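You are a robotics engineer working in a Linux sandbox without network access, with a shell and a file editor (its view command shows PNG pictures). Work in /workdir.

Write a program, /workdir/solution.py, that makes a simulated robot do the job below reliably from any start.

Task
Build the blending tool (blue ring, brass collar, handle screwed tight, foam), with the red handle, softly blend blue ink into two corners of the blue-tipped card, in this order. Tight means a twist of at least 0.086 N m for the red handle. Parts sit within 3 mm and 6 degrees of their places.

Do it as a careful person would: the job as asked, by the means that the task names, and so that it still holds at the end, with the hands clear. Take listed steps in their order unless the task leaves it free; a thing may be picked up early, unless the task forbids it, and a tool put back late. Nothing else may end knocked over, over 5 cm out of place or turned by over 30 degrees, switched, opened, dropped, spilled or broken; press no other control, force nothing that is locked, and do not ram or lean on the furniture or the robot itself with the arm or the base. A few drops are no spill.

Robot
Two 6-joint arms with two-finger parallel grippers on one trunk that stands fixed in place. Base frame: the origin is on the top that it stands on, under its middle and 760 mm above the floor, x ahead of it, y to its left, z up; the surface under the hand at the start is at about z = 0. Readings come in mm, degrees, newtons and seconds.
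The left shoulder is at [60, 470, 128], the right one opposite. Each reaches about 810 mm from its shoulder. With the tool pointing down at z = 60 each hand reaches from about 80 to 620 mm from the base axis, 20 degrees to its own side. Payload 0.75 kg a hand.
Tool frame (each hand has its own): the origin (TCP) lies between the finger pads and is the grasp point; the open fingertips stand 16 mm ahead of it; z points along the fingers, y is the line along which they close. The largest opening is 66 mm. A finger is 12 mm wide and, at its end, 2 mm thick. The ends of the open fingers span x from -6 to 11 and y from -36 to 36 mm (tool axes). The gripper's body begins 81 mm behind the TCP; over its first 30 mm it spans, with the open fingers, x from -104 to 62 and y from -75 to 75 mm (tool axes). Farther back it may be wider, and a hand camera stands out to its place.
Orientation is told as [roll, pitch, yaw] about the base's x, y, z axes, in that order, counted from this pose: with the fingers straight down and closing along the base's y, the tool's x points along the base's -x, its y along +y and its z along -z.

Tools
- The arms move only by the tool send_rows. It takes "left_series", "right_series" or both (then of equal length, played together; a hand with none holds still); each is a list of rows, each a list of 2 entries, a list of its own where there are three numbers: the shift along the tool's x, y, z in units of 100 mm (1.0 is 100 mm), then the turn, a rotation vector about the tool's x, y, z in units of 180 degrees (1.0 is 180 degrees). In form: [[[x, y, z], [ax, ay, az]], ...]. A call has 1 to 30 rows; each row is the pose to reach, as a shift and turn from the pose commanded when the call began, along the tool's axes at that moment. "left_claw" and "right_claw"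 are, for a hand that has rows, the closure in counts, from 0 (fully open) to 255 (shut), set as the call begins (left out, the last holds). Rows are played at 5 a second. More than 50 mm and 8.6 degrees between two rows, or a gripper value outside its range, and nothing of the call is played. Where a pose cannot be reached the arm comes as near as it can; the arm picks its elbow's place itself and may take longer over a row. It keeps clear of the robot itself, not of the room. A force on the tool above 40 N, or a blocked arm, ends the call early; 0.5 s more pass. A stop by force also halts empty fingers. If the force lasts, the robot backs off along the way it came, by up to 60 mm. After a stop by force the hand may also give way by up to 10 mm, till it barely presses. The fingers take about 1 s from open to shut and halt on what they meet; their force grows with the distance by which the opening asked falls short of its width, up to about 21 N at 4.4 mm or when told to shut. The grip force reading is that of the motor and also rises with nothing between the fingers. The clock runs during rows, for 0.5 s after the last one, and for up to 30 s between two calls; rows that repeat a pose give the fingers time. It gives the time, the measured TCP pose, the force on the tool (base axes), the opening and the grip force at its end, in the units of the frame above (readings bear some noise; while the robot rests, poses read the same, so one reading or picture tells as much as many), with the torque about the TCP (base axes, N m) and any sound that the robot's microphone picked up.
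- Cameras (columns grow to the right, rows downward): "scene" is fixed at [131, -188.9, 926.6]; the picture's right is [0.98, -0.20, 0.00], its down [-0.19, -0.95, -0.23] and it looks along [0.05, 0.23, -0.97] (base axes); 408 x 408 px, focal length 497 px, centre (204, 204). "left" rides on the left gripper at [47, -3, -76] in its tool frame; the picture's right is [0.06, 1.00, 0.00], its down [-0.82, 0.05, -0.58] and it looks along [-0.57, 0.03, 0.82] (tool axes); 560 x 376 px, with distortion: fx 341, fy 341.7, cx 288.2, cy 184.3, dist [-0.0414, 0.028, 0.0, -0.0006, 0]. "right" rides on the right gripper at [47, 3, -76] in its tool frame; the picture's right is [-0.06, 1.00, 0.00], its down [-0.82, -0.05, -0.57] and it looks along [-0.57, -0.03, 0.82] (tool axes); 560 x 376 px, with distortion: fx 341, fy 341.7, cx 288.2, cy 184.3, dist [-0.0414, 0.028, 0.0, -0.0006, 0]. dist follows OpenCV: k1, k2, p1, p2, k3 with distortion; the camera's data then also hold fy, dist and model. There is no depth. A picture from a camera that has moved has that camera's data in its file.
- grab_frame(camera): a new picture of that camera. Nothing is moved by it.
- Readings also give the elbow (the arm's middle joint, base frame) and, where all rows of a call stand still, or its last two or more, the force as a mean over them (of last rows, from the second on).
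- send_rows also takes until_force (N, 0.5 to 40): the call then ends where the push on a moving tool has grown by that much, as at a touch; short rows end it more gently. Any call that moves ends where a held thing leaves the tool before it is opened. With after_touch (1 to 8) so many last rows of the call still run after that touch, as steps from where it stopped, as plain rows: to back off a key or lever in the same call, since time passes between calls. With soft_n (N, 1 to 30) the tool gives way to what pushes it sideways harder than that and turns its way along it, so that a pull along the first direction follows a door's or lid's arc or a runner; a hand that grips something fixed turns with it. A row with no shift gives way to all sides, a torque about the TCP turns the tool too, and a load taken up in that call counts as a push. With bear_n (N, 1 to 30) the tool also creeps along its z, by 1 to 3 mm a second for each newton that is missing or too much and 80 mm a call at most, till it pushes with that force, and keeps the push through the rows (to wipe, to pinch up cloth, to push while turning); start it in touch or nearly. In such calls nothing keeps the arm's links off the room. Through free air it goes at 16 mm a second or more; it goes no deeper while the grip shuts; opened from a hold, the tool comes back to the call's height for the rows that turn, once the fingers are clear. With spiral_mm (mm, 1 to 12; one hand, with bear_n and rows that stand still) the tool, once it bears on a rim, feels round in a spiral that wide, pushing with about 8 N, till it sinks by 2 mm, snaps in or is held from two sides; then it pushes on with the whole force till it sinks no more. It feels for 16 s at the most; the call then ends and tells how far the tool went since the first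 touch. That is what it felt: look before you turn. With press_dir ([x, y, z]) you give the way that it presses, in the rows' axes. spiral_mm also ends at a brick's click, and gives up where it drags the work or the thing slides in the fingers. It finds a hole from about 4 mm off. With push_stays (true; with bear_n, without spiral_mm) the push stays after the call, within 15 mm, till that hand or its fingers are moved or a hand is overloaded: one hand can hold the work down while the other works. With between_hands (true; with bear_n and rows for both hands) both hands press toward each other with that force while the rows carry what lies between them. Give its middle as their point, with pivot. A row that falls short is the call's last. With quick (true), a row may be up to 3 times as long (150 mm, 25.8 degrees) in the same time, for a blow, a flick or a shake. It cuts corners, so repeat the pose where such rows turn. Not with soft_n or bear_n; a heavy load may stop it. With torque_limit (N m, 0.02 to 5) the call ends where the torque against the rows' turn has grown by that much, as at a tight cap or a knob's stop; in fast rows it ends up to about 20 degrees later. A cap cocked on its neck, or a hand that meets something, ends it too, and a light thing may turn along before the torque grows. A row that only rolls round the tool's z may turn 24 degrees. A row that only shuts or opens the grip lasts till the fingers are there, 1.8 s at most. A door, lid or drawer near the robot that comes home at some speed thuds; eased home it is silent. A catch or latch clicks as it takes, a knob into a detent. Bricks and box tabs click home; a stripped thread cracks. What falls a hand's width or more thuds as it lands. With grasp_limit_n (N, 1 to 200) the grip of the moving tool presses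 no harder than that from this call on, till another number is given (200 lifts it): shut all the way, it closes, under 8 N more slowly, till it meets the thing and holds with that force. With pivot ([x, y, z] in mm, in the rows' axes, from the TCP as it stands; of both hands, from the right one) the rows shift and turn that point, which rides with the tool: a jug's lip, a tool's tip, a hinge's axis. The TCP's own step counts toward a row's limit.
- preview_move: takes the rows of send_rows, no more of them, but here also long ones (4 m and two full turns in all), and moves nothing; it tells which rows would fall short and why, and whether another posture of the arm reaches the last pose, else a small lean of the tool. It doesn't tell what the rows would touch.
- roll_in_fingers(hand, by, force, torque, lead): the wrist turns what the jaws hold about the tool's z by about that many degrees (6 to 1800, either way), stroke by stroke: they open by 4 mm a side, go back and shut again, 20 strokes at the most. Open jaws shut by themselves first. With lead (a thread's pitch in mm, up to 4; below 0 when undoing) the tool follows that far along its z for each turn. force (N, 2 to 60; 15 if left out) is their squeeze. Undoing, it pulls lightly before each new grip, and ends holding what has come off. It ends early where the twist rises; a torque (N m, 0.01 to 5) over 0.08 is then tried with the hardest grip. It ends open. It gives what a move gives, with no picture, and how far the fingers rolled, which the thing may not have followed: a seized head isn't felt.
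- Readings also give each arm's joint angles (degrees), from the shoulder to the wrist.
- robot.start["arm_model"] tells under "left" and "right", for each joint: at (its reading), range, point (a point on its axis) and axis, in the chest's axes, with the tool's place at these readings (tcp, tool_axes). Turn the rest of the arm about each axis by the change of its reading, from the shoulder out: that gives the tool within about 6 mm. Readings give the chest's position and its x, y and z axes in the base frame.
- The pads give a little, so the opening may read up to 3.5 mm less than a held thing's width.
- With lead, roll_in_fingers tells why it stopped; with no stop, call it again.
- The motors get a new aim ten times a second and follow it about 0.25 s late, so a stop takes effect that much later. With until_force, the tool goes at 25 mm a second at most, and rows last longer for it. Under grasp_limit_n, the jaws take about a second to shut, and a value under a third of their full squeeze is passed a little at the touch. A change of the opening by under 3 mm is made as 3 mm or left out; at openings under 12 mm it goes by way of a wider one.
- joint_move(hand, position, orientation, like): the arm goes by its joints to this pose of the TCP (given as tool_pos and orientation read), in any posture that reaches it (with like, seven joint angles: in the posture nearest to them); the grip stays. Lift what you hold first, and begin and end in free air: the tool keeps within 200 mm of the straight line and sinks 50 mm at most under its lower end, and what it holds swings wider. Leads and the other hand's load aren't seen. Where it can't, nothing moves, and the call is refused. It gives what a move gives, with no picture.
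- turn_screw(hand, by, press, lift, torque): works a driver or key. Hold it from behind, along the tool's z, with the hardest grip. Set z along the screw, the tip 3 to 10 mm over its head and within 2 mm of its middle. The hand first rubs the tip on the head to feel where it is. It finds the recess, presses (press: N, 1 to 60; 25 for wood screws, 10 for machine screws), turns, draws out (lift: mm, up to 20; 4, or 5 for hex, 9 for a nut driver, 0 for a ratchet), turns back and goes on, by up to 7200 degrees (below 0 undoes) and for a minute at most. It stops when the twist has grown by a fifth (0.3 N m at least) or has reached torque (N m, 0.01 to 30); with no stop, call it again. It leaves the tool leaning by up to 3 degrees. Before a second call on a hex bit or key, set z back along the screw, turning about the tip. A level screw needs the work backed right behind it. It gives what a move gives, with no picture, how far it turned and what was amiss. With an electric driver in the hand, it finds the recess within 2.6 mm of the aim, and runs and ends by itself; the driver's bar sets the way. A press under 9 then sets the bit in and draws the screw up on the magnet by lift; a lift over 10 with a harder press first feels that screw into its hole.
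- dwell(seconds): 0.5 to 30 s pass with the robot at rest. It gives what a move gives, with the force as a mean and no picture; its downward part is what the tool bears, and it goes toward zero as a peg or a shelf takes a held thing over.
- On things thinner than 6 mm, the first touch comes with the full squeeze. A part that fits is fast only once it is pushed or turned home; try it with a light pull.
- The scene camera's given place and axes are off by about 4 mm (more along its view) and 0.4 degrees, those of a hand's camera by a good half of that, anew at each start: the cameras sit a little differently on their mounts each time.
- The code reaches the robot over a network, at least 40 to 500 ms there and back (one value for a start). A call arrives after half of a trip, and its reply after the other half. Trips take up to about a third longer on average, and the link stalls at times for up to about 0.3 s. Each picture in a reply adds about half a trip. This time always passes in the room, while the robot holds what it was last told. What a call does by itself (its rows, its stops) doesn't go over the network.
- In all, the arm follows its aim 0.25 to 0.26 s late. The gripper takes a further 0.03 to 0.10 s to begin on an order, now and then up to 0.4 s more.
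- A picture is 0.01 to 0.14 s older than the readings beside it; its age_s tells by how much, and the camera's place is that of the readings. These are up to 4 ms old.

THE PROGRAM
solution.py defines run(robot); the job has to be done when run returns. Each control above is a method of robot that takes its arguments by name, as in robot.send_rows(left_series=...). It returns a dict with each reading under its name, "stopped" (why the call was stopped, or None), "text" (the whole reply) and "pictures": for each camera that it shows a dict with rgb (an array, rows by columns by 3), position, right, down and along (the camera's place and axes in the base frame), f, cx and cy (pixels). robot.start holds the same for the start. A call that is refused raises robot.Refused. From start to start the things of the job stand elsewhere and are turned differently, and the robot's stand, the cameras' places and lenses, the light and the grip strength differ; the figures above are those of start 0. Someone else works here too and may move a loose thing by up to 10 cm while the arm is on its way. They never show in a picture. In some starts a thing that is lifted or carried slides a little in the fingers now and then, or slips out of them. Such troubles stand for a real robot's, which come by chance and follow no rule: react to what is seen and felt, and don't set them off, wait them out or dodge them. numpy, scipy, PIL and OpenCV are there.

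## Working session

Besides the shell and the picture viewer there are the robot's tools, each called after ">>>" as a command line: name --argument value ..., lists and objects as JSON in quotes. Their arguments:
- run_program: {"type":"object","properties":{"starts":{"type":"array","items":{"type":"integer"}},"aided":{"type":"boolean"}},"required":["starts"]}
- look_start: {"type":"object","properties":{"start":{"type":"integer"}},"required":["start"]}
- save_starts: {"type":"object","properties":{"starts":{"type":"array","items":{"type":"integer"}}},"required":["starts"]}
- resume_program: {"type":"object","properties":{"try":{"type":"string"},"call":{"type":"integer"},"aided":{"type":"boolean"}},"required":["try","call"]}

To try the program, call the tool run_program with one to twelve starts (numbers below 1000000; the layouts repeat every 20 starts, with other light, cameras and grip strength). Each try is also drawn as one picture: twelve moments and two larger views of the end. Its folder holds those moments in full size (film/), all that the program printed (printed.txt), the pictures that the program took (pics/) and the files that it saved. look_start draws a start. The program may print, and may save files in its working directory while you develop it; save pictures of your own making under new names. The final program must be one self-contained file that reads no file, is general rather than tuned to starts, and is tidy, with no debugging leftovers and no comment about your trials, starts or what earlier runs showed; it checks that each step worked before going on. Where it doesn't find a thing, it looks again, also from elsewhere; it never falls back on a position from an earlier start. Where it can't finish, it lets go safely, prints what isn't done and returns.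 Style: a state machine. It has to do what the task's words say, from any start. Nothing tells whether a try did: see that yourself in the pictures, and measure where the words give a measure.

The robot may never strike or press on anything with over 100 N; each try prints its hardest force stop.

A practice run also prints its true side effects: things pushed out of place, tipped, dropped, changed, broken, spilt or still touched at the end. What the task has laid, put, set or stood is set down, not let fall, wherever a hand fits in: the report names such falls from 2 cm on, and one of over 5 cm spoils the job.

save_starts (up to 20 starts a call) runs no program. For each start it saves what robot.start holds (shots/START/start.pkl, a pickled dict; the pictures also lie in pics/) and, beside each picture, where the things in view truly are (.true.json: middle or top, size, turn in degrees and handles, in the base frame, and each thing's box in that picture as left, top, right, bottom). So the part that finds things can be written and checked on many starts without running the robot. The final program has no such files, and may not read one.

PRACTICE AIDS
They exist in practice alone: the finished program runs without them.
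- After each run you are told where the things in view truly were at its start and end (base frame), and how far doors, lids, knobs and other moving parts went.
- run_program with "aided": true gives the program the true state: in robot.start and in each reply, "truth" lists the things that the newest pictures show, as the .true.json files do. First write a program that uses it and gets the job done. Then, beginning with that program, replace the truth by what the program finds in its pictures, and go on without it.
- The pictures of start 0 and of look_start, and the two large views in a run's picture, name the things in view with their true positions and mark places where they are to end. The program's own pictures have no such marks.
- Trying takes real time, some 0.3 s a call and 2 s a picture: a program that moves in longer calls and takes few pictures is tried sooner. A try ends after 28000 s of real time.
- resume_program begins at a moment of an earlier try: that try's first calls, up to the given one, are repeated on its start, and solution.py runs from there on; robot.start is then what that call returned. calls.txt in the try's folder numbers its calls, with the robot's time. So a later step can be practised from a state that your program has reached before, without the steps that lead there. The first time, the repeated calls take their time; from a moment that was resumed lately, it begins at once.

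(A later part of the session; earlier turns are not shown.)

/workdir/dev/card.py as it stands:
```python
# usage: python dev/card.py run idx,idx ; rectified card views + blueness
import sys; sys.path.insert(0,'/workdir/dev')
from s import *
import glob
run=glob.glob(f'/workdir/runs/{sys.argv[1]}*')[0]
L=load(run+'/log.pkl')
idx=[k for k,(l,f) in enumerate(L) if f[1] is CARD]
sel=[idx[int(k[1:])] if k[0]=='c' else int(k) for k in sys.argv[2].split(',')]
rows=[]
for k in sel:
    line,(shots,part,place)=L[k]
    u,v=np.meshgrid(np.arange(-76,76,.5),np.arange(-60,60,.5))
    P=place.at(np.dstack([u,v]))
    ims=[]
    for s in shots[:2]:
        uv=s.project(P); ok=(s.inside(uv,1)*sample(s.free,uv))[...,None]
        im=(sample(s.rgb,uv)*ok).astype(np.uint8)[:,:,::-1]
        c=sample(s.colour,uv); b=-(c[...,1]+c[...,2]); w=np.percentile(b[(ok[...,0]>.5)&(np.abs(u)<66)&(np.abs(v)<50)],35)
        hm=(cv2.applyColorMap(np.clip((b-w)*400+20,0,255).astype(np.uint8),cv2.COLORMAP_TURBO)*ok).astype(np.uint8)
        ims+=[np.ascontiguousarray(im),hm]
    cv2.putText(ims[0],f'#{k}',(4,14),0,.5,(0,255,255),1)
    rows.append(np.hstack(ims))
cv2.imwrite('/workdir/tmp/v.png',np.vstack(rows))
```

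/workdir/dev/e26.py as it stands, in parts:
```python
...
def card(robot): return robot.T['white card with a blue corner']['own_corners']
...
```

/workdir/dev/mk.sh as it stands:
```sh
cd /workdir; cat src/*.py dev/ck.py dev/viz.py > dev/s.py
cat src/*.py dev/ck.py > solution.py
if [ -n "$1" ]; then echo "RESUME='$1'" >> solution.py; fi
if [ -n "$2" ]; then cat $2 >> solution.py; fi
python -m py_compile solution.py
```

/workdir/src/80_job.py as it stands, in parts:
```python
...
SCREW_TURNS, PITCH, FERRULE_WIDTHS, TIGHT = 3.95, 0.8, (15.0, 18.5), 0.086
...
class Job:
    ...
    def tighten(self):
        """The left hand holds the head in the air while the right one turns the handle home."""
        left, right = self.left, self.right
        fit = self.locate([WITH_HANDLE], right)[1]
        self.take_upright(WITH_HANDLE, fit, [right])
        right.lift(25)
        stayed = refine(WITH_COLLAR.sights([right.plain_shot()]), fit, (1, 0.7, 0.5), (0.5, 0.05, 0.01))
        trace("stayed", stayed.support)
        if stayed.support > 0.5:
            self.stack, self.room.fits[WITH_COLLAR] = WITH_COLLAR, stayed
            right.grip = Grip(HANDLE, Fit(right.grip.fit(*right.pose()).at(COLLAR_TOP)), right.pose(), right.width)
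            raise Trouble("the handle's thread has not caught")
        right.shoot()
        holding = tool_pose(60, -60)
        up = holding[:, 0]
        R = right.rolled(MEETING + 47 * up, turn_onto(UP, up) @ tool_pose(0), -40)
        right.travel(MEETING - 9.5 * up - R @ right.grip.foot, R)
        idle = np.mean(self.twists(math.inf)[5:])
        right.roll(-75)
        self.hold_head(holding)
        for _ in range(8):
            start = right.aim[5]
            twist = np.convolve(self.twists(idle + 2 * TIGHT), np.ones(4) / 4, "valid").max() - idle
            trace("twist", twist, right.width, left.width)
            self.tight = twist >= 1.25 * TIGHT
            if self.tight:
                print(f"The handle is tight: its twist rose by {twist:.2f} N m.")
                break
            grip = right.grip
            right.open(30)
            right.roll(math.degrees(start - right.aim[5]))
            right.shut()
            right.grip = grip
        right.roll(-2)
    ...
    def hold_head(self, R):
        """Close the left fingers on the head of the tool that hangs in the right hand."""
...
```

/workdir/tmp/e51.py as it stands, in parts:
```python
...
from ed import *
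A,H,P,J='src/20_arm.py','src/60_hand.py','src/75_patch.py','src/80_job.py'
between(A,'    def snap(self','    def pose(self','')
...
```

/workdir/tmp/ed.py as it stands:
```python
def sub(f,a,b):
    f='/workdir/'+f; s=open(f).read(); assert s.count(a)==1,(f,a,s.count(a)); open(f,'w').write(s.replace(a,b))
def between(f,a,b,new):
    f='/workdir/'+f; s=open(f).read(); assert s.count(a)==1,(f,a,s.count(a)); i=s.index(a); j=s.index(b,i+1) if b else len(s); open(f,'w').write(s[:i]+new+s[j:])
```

>>> run_program --starts '[70,75,77,73]' --aided true

```text
start 70: the program ran to its end; ended at 1263 s after 653 calls; force stops 0; side effects: none; picture: runs/053_start70/film.png
truly, at the start (base frame, mm): wooden head middle [346.0, -194.0, 22.0], turned -132.0 degrees; blue ring middle [327.0, -52.0, 4.0], turned 10.0 degrees; brass collar middle [183.0, -63.0, 4.0], turned 97.0 degrees; fresh foam disc middle [278.0, -124.0, 12.0], turned -90.0 degrees; red handle middle [327.0, -125.0, 14.0], turned 55.0 degrees; white card with a blue corner middle [289.0, 177.0, 1.0], its own corners [[220.0, 231.0, 0.0], [219.0, 123.0, 0.0], [359.0, 122.0, 0.0], [359.0, 230.0, 0.0]], 100% lying open; blending tool for blue ink middle [303.0, 94.0, 13.0], turned -84.0 degrees; blue foam pad middle [342.0, 99.0, 19.0], turned -84.0 degrees; blending parts board middle [252.0, -150.0, 9.0], turned 90.0 degrees; heat tool switch middle [355.0, -386.0, 55.0], turned to -12.0 degrees (shut -12.0, open 12.0); black ink pad lid middle [504.0, 35.0, 12.0], turned -106.0 degrees; black ink pad middle [504.0, 35.0, 8.0], turned -106.0 degrees; embosser lever middle [267.0, -590.0, 115.0], turned to -0.0 degrees (shut 0.0, open 33.0); craft heat tool middle [296.0, -385.0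, 25.0], turned -90.0 degrees; rubber stamp middle [505.0, -100.0, 12.0], turned -76.0 degrees; teal ink pad lid middle [500.0, 160.0, 12.0], turned -87.0 degrees
truly, at the end (base frame, mm): wooden head middle [279.0, -24.0, 28.0], turned 160.0 degrees; blue ring middle [278.0, -25.0, 29.0], turned -41.0 degrees; brass collar middle [279.0, -25.0, 37.0], turned -19.0 degrees; fresh foam disc middle [279.0, -25.0, 3.0], turned -88.0 degrees; red handle middle [279.0, -24.0, 69.0], turned 9.0 degrees; white card with a blue corner middle [287.0, 176.0, 1.0], its own corners [[217.0, 230.0, 0.0], [217.0, 122.0, 0.0], [357.0, 122.0, 0.0], [356.0, 230.0, 0.0]], 100% lying open; embosser lever middle [267.0, -590.0, 115.0], turned to -0.0 degrees (shut 0.0, open 33.0); heat tool switch middle [355.0, -386.0, 55.0], turned to -12.0 degrees (shut -12.0, open 12.0); craft heat tool middle [296.0, -385.0, 25.0], turned -90.0 degrees; embosser die middle [310.0, -590.0, 23.0], slid to -0.0 (shut 0.0, open 8.0); seal embosser middle [287.0, -590.0, 43.0], turned -90.0 degrees; blue ink pad lid middle [318.0, 352.0, 7.0], turned -61.0 degrees; blue ink pad middle [231.0, 305.0, 8.0], turned -56.0 degrees; red ink pad lid middle [500.0, 405.0, 12.0], turned -79.0 degrees; rubber roller middle [335.0, -270.0, 16.0], turned to 1.8 degrees (shut 0.0, open 360.0); red ink pad middle [500.0, 405.0, 8.0], turned -79.0 degrees
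truly, parts that move: heat tool switch turns from -12 (shut) to 12 (open) degrees: -12 at the start, -12 to -12 on the way, -12 at the end; embosser lever turns from 0 (shut) to 33 (open) degrees: -0 at the start, -0 to -0 on the way, -0 at the end; rubber roller turns from 0 (shut) to 360 (open) degrees: 1.8 at the start, 1.8 to 1.8 on the way, 1.8 at the end; embosser die slides from 0 (shut) to 8 (open) mm: -0 at the start, -0 to -0 on the way, -0 at the end
The handle is tight: its twist rose by 0.12 N m.
A corner is blended, to a tint of 0.40.
A corner is blended, to a tint of 0.44.
The job is done.

start 75: the program ran to its end; ended at 1186 s after 654 calls; force stops 0; side effects: none; picture: runs/053_start75/film.png
truly, at the start (base frame, mm): wooden head middle [329.0, -57.0, 22.0], turned -19.0 degrees; blue ring middle [170.0, -150.0, 11.0], turned -133.0 degrees; brass collar middle [332.0, -156.0, 4.0], turned 90.0 degrees; fresh foam disc middle [226.0, -71.0, 12.0], turned -63.0 degrees; red handle middle [349.0, -200.0, 9.0], turned -86.0 degrees; white card with a blue corner middle [289.0, 177.0, 1.0], its own corners [[220.0, 231.0, 0.0], [219.0, 123.0, 0.0], [359.0, 122.0, 0.0], [359.0, 230.0, 0.0]], 100% lying open; heat tool switch middle [355.0, -386.0, 55.0], turned to -12.0 degrees (shut -12.0, open 12.0); embosser lever middle [268.0, -590.0, 115.0], turned to -0.0 degrees (shut 0.0, open 33.0); craft heat tool middle [296.0, -385.0, 25.0], turned -90.0 degrees; white gift tag blank middle [435.0, 530.0, 1.0], its own corners [[396.0, 561.0, 0.0], [390.0, 508.0, 0.0], [474.0, 499.0, 0.0], [480.0, 552.0, 0.0]], 100% lying open; red ink pad lid middle [500.0, 405.0, 12.0], turned -79.0 degrees; red ink pad middle [500.0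, 405.0, 8.0], turned -79.0 degrees; rubber roller middle [335.0, -270.0, 16.0], turned to 1.8 degrees (shut 0.0, open 360.0); embosser die middle [310.0, -590.0, 23.0], slid to -0.0 (shut 0.0, open 8.0); blue ink pad lid middle [270.0, 384.0, 7.0], turned -39.0 degrees; seal embosser middle [287.0, -590.0, 43.0], turned -90.0 degrees
truly, at the end (base frame, mm): wooden head middle [283.0, 3.0, 28.0], turned -75.0 degrees; blue ring middle [284.0, 3.0, 29.0], turned -164.0 degrees; brass collar middle [284.0, 3.0, 37.0], turned 14.0 degrees; fresh foam disc middle [283.0, 3.0, 3.0], turned -63.0 degrees; red handle middle [283.0, 3.0, 69.0], turned -60.0 degrees; white card with a blue corner middle [296.0, 181.0, 1.0], its own corners [[225.0, 234.0, 0.0], [227.0, 126.0, 0.0], [367.0, 128.0, 0.0], [365.0, 236.0, 0.0]], 100% lying open; embosser lever middle [268.0, -590.0, 115.0], turned to -0.0 degrees (shut 0.0, open 33.0); heat tool switch middle [355.0, -386.0, 55.0], turned to -12.0 degrees (shut -12.0, open 12.0); craft heat tool middle [296.0, -385.0, 25.0], turned -90.0 degrees; embosser die middle [310.0, -590.0, 23.0], slid to -0.0 (shut 0.0, open 8.0); seal embosser middle [287.0, -590.0, 43.0], turned -90.0 degrees; blue ink pad lid middle [270.0, 384.0, 7.0], turned -39.0 degrees; rubber roller middle [335.0, -270.0, 16.0], turned to 1.8 degrees (shut 0.0, open 360.0); blue ink pad middle [207.0, 306.0, 8.0], turned -34.0 degrees; ink roller middle [267.0, -270.0, 7.0], turned -90.0 degrees; red ink pad lid middle [500.0, 405.0, 12.0], turned -79.0 degrees
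truly, parts that move: heat tool switch turns from -12 (shut) to 12 (open) degrees: -12 at the start, -12 to -12 on the way, -12 at the end; embosser lever turns from 0 (shut) to 33 (open) degrees: -0 at the start, -0 to -0 on the way, -0 at the end; rubber roller turns from 0 (shut) to 360 (open) degrees: 1.8 at the start, 1.8 to 1.8 on the way, 1.8 at the end; embosser die slides from 0 (shut) to 8 (open) mm: -0 at the start, -0 to -0 on the way, -0 at the end
The handle is tight: its twist rose by 0.18 N m.
A corner is blended, to a tint of 0.45.
A corner is blended, to a tint of 0.42.
The job is done.

start 77: the program ran to its end; ended at 1494 s after 730 calls; force stops 0; side effects: none; picture: runs/053_start77/film.png
truly, at the start (base frame, mm): wooden head middle [235.0, -60.0, 22.0], turned 86.0 degrees; blue ring middle [319.0, -74.0, 4.0], turned 119.0 degrees; brass collar middle [294.0, -215.0, 9.0], turned 98.0 degrees; fresh foam disc middle [258.0, -135.0, 12.0], turned -91.0 degrees; red handle middle [349.0, -167.0, 9.0], turned 44.0 degrees; white card with a blue corner middle [289.0, 177.0, 1.0], its own corners [[220.0, 231.0, 0.0], [219.0, 123.0, 0.0], [359.0, 122.0, 0.0], [359.0, 230.0, 0.0]], 100% lying open; heat tool switch middle [355.0, -386.0, 55.0], turned to -12.0 degrees (shut -12.0, open 12.0); craft heat tool middle [296.0, -385.0, 25.0], turned -90.0 degrees; embosser lever middle [267.0, -590.0, 115.0], turned to -0.0 degrees (shut 0.0, open 33.0); blue ink pad lid middle [378.0, 378.0, 7.0], turned -64.0 degrees; white gift tag blank middle [435.0, 530.0, 1.0], its own corners [[396.0, 561.0, 0.0], [390.0, 508.0, 0.0], [475.0, 499.0, 0.0], [480.0, 552.0, 0.0]], 100% lying open; rubber roller middle [335.0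, -270.0, 16.0], turned to 1.8 degrees (shut 0.0, open 360.0); red ink pad lid middle [500.0, 405.0, 12.0], turned -79.0 degrees; red ink pad middle [500.0, 405.0, 8.0], turned -79.0 degrees; ink roller middle [267.0, -270.0, 7.0], turned -90.0 degrees; kraft gift tag blank middle [432.0, 620.0, 1.0], its own corners [[387.0, 643.0, 0.0], [392.0, 589.0, 0.0], [477.0, 597.0, 0.0], [472.0, 650.0, 0.0]], 100% lying open
truly, at the end (base frame, mm): wooden head middle [281.0, -18.0, 28.0], turned -91.0 degrees; blue ring middle [281.0, -19.0, 29.0], turned -54.0 degrees; brass collar middle [280.0, -18.0, 37.0], turned 27.0 degrees; fresh foam disc middle [281.0, -18.0, 3.0], turned -75.0 degrees; red handle middle [281.0, -18.0, 69.0], turned 154.0 degrees; white card with a blue corner middle [284.0, 173.0, 1.0], its own corners [[219.0, 233.0, 0.0], [209.0, 126.0, 0.0], [348.0, 112.0, 0.0], [358.0, 219.0, 0.0]], 100% lying open; embosser lever middle [267.0, -590.0, 115.0], turned to -0.0 degrees (shut 0.0, open 33.0); heat tool switch middle [355.0, -386.0, 55.0], turned to -12.0 degrees (shut -12.0, open 12.0); craft heat tool middle [296.0, -385.0, 25.0], turned -90.0 degrees; embosser die middle [310.0, -590.0, 23.0], slid to -0.0 (shut 0.0, open 8.0); seal embosser middle [287.0, -590.0, 43.0], turned -90.0 degrees; blue ink pad lid middle [378.0, 378.0, 7.0], turned -64.0 degrees; blue ink pad middle [290.0, 335.0, 8.0], turned -59.0 degrees; rubber roller middle [335.0, -270.0, 16.0], turned to 1.8 degrees (shut 0.0, open 360.0); red ink pad lid middle [500.0, 405.0, 12.0], turned -79.0 degrees; ink roller middle [267.0, -270.0, 7.0], turned -90.0 degrees
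truly, parts that move: heat tool switch turns from -12 (shut) to 12 (open) degrees: -12 at the start, -12 to -12 on the way, -12 at the end; embosser lever turns from 0 (shut) to 33 (open) degrees: -0 at the start, -0 to -0 on the way, -0 at the end; rubber roller turns from 0 (shut) to 360 (open) degrees: 1.8 at the start, 1.8 to 1.8 on the way, 1.8 at the end; embosser die slides from 0 (shut) to 8 (open) mm: -0 at the start, -0 to -0 on the way, -0 at the end
The handle is tight: its twist rose by 0.16 N m.
A corner is blended, to a tint of 0.42.
A corner is blended, to a tint of 0.37.
The job is done.

start 73: the program ran to its end; ended at 1273 s after 727 calls; force stops 0; side effects: none; picture: runs/053_start73/film.png
truly, at the start (base frame, mm): wooden head middle [258.0, 2.0, 22.0], turned 91.0 degrees; blue ring middle [225.0, -130.0, 13.0], turned 61.0 degrees; brass collar middle [305.0, 0.0, 4.0], turned 25.0 degrees; fresh foam disc middle [218.0, -65.0, 12.0], turned -84.0 degrees; red handle middle [288.0, -83.0, 9.0], turned 3.0 degrees; white card with a blue corner middle [289.0, 227.0, 1.0], its own corners [[220.0, 281.0, 0.0], [219.0, 173.0, 0.0], [359.0, 172.0, 0.0], [359.0, 280.0, 0.0]], 100% lying open; blue foam pad middle [342.0, 149.0, 19.0], turned -84.0 degrees; blending tool for blue ink middle [303.0, 144.0, 13.0], turned -84.0 degrees; black ink pad lid middle [504.0, 85.0, 12.0], turned -106.0 degrees; black ink pad middle [504.0, 85.0, 8.0], turned -106.0 degrees; rubber stamp middle [505.0, -50.0, 12.0], turned -76.0 degrees; heat tool switch middle [355.0, -336.0, 55.0], turned to -12.0 degrees (shut -12.0, open 12.0); rubber roller middle [335.0, -220.0, 16.0], turned to 1.8 degrees (shut 0.0, open 360.0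); ink roller middle [267.0, -220.0, 7.0], turned -90.0 degrees; teal ink pad lid middle [500.0, 210.0, 12.0], turned -87.0 degrees; blending parts board middle [195.0, -93.0, 9.0], turned 96.0 degrees
truly, at the end (base frame, mm): wooden head middle [303.0, -20.0, 28.0], turned -103.0 degrees; blue ring middle [303.0, -20.0, 29.0], turned -122.0 degrees; brass collar middle [303.0, -20.0, 37.0], turned -116.0 degrees; fresh foam disc middle [303.0, -20.0, 3.0], turned -77.0 degrees; red handle middle [303.0, -20.0, 69.0], turned 141.0 degrees; white card with a blue corner middle [285.0, 225.0, 1.0], its own corners [[215.0, 279.0, 0.0], [215.0, 171.0, 0.0], [355.0, 171.0, 0.0], [355.0, 279.0, 0.0]], 100% lying open; embosser lever middle [267.0, -540.0, 115.0], turned to -0.0 degrees (shut 0.0, open 33.0); embosser die middle [310.0, -540.0, 23.0], slid to -0.0 (shut 0.0, open 8.0); seal embosser middle [287.0, -540.0, 43.0], turned -90.0 degrees; heat tool switch middle [355.0, -336.0, 55.0], turned to -12.0 degrees (shut -12.0, open 12.0); craft heat tool middle [296.0, -335.0, 25.0], turned -90.0 degrees; red ink pad lid middle [500.0, 455.0, 12.0], turned -79.0 degrees; red ink pad middle [500.0, 455.0, 8.0], turned -79.0 degrees; sponge middle [530.0, -560.0, 16.0]; craft heat tool cord middle [521.0, -397.0, 8.0]; yellow ink pad lid middle [504.0, 332.0, 12.0], turned -97.0 degrees
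truly, parts that move: heat tool switch turns from -12 (shut) to 12 (open) degrees: -12 at the start, -12 to -12 on the way, -12 at the end; rubber roller turns from 0 (shut) to 360 (open) degrees: 1.8 at the start, 1.8 to 1.8 on the way, 1.8 at the end; embosser lever turns from 0 (shut) to 33 (open) degrees: -0 at the start, -0 to -0 on the way, -0 at the end; embosser die slides from 0 (shut) to 8 (open) mm: -0 at the start, -0 to -0 on the way, -0 at the end
Trouble with the blue ring: the blue ring is no longer where it was
The handle is tight: its twist rose by 0.12 N m.
A corner is blended, to a tint of 0.44.
A corner is blended, to a tint of 0.42.
The job is done.
```

```bash
cd /workdir; for s in 70 75 77 73; do echo "--- $s"; grep -A14 '== TIGHTEN' runs/053_start$s/trace.txt | grep '^\[\|twist\|head held\|== TIGHTEN' | sed -E 's/ring\[.*ndle/ndle/' | cut -c1-130; grep -B8 -A3 'is tight' runs/053_start$s/trace.txt | grep '^\[\|twist' | tail -4; grep -A8 'is tight' runs/053_start$s/trace.txt | grep '==' | sed -E 's/ring\[.*ndle/ndle/' | cut -c1-130; grep -c '^height' runs/053_start$s/trace.txt; grep SOUND runs/053_start$s/trace.txt; done
```

```text
--- 70
== TIGHTEN call 254 t471 p49 head[350,-189,22]t0y172 ndle[350,-189,63]t0y95 disc[278,-124,12]t180y-90
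[-0.01 -0.02  0.04 -0.06 -0.01  0.02  0.04 -0.01  0.01  0.03  0.04 -0.02 -0.03  0.05 -0.03]
head held [-0.27  0.18 -0.09] 30.00
[-0.01  0.   -0.01  0.07 -0.    0.09  0.09  0.04  0.02  0.16  0.14  0.11  0.13  0.14  0.16]
twist 0.12 16.50 30.00
!! The handle is tight: its twist rose by 0.12 N m.
[-0.01 -0.02  0.04 -0.06 -0.01  0.02  0.04 -0.01  0.01  0.03  0.04 -0.02 -0.03  0.05 -0.03]
[-0.01  0.   -0.01  0.07 -0.    0.09  0.09  0.04  0.02  0.16  0.14  0.11  0.13  0.14  0.16]
twist 0.12 16.50 30.00
!! The handle is tight: its twist rose by 0.12 N m.
== INSPECT call 330 t584 p57 head[357,-66,22]t0y154 ndle[357,-66,63]t0y2 disc[278,-124,12]t180y-90
== FOAM call 335 t592 p59 head[357,-66,22]t0y154 ndle[357,-66,63]t0y2 disc[278,-124,12]t180y-90
3
--- 75
== TIGHTEN call 241 t418 p49 head[332,-51,22]t0y-40 ndle[332,-51,63]t0y40 disc[226,-71,12]t180y-64
[-0.01  0.03  0.03 -0.07 -0.02  0.03 -0.02 -0.02  0.04  0.07  0.08 -0.04 -0.05 -0.01 -0.03]
head held [ 0.36 -0.17  0.2 ] 29.60
[0.01 0.09 0.03 0.14 0.04 0.09 0.11 0.17 0.13 0.23 0.2 ]
twist 0.18 16.30 29.60
!! The handle is tight: its twist rose by 0.18 N m.
[-0.01  0.03  0.03 -0.07 -0.02  0.03 -0.02 -0.02  0.04  0.07  0.08 -0.04 -0.05 -0.01 -0.03]
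[0.01 0.09 0.03 0.14 0.04 0.09 0.11 0.17 0.13 0.23 0.2 ]
twist 0.18 16.30 29.60
!! The handle is tight: its twist rose by 0.18 N m.
== INSPECT call 315 t518 p57 head[283,2,22]t0y-77 ndle[283,2,63]t0y-45 disc[226,-71,12]t180y-64
== FOAM call 320 t526 p59 head[283,2,22]t0y-77 ndle[283,2,63]t0y-45 disc[226,-71,12]t180y-64
3
--- 77
== TIGHTEN call 285 t568 p52 head[244,-57,22]t0y-23 ndle[244,-57,63]t0y-4 disc[258,-135,12]t180y-91
[-0.01 -0.02  0.1   0.04  0.06  0.07 -0.01  0.02 -0.    0.07  0.01  0.1  -0.03  0.07  0.03]
head held [1.15 0.19 1.59] 29.00
[ 0.1   0.    0.05 -0.02  0.05  0.03 -0.01  0.05  0.1   0.    0.06  0.05  0.05  0.11  0.07]
twist 0.04 16.20 29.00
[0.04 0.09 0.01 0.03 0.12 0.03 0.15 0.14 0.08 0.11 0.15 0.16 0.24 0.15 0.22]
twist 0.04 16.20 29.00
[0.04 0.09 0.01 0.03 0.12 0.03 0.15 0.14 0.08 0.11 0.15 0.16 0.24 0.15 0.22]
twist 0.16 16.50 29.00
!! The handle is tight: its twist rose by 0.16 N m.
== INSPECT call 384 t721 p60 head[259,-40,22]t0y-101 ndle[259,-40,63]t0y141 disc[258,-135,12]t180y-91
== FOAM call 389 t730 p62 head[259,-40,22]t0y-101 ndle[259,-40,63]t0y141 disc[258,-135,12]t180y-91
3
--- 73
== TIGHTEN call 310 t511 p58 head[264,5,22]t0y-29 ndle[264,5,63]t0y-6 disc[218,-65,12]t180y-84
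[-0.05  0.05  0.04  0.04  0.08 -0.03  0.02 -0.01  0.06 -0.05 -0.   -0.04  0.06 -0.02  0.08]
head held [-0.23 -0.5   0.72] 29.40
[ 0.03 -0.04  0.03  0.06  0.01 -0.02  0.    0.01  0.01  0.02  0.01  0.   -0.04  0.07  0.03]
twist 0.01 16.00 29.40
[0.02 0.   0.05 0.01 0.05 0.05 0.02 0.09 0.05 0.13 0.03 0.15 0.12 0.12 0.13]
twist 0.01 16.00 29.40
[0.02 0.   0.05 0.01 0.05 0.05 0.02 0.09 0.05 0.13 0.03 0.15 0.12 0.12 0.13]
twist 0.12 16.20 29.40
!! The handle is tight: its twist rose by 0.12 N m.
== INSPECT call 408 t637 p66 head[222,21,22]t0y-106 ndle[222,21,63]t0y138 disc[218,-65,12]t180y-84
== FOAM call 413 t645 p68 head[222,21,22]t0y-106 ndle[222,21,63]t0y138 disc[218,-65,12]t180y-84
5
```

```bash
cd /workdir && python - <<'E'
import subprocess,cv2,numpy as np
ims=[]
for s in (70,75,77,73):
    subprocess.run(['python','dev/card.py',f'053_start{s}','c-1']); im=cv2.imread('tmp/v.png'); ims.append(im[:,:608])
cv2.imwrite('tmp/v.png',np.vstack([np.hstack(ims[:2]),np.hstack(ims[2:])]))
E
for s in 70 75 77 73; do echo "--- $s"; grep '^tint\|^brush\|^height\|^foam touch' runs/053_start$s/trace.txt | cut -c1-40 | tr '\n' ';' | sed -E 's/\[[^]]*\]//g'; echo; done
```

```text
--- 70
height 36.84 ;height 38.53 ;height 37.62 ;foam touch ;tint 0 0.00  0;brush 1.50 0.04 10 0.00;tint 0 0.16  1;brush 1.50 0.02 12 -0.60;tint 0 0.40  2;tint 2 0.01  0;brush 1.50 0.03 12 -0.50;tint 2 0.15  1;brush 1.50 0.01 12 0.09;tint 2 0.31  2;brush 1.50 0.01 6 0.53;tint 2 0.44  3;
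--- 75
height 37.65 ;height 37.51 ;height 38.31 ;foam touch ;tint 2 0.00  0;brush 1.50 0.04 10 0.00;tint 2 0.20  1;brush 1.50 0.02 11 0.12;tint 2 0.33  2;brush 1.50 0.01 5 0.58;tint 2 0.45  3;tint 0 0.00  0;brush 1.50 0.03 12 0.80;tint 0 0.07  1;brush 2.10 0.01 12 -0.71;tint 0 0.30  2;brush 2.10 0.02 6 -1.13;tint 0 0.42  3;
--- 77
height 35.18 ;height 38.44 ;height 38.19 ;foam touch ;tint 1 0.02  0;brush 1.50 0.04 10 0.00;tint 1 0.12  1;brush 2.10 0.01 12 -0.86;tint 1 0.34  2;brush 2.10 0.02 4 -0.55;tint 1 0.35  3;tint 1 0.42  0;tint 0 0.01  0;brush 2.70 0.03 12 -0.60;tint 0 0.15  1;brush 2.70 0.01 12 -0.02;tint 0 0.37  2;
--- 73
height 42.90 ;height 37.55 ;height 38.37 ;height 43.81 ;height 38.69 ;foam touch ;tint 0 0.01  0;brush 1.50 0.04 10 0.00;tint 0 0.19  1;brush 1.50 0.02 12 -0.51;tint 0 0.44  2;tint 2 -0.00  0;brush 1.50 0.03 12 -0.47;tint 2 0.15  1;brush 1.50 0.01 12 0.53;tint 2 0.34  2;brush 1.50 0.02 4 0.62;tint 2 0.42  3;
```

View /workdir/tmp/v.png

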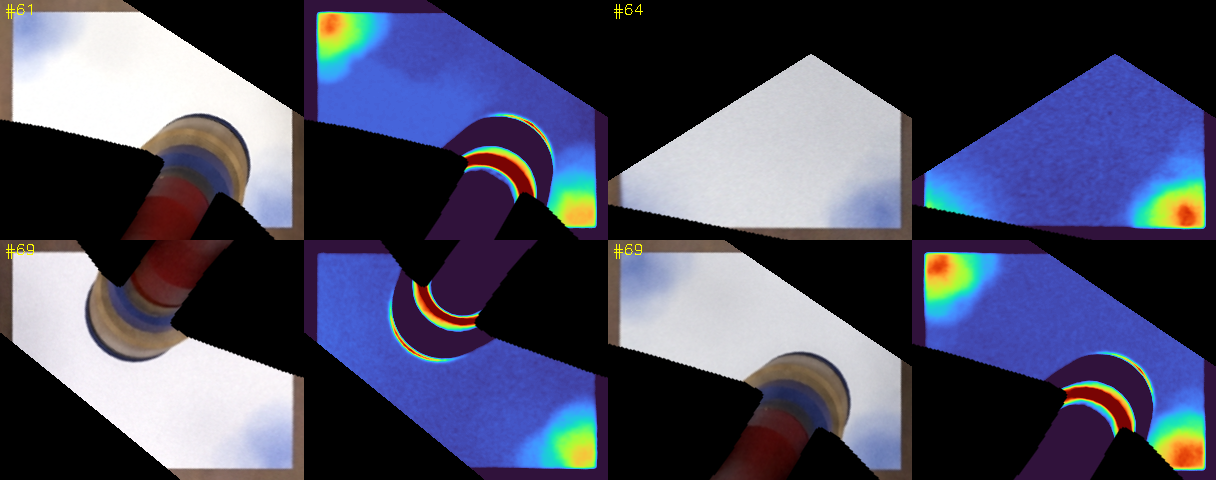

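```bash
cd /workdir && python - <<'E'
import sys; sys.path.insert(0,'tmp')
from ed import *
sub('src/80_job.py','''        self.hold_head(holding)
        for _ in range(8):
            start = right.aim[5]
''','''        self.hold_head(holding)
        twist = 0.0
        for _ in range(8):
            start, before = right.aim[5], twist
''')
sub('src/80_job.py','''            self.tight = twist >= 1.25 * TIGHT
''','''            self.tight = twist >= 1.65 * TIGHT or min(twist, before) >= 1.25 * TIGHT
''')
sub('src/80_job.py','''        """The left hand holds the head in the air while the right one turns the handle home."""''',
'''        """The left hand holds the head in the air while the right one turns the handle home.

        The torque reading is noisy, so the twist must be well over the mark, or clearly over it in two strokes running.
        """''')
E
sh dev/mk.sh
```

```text
(no output)
```

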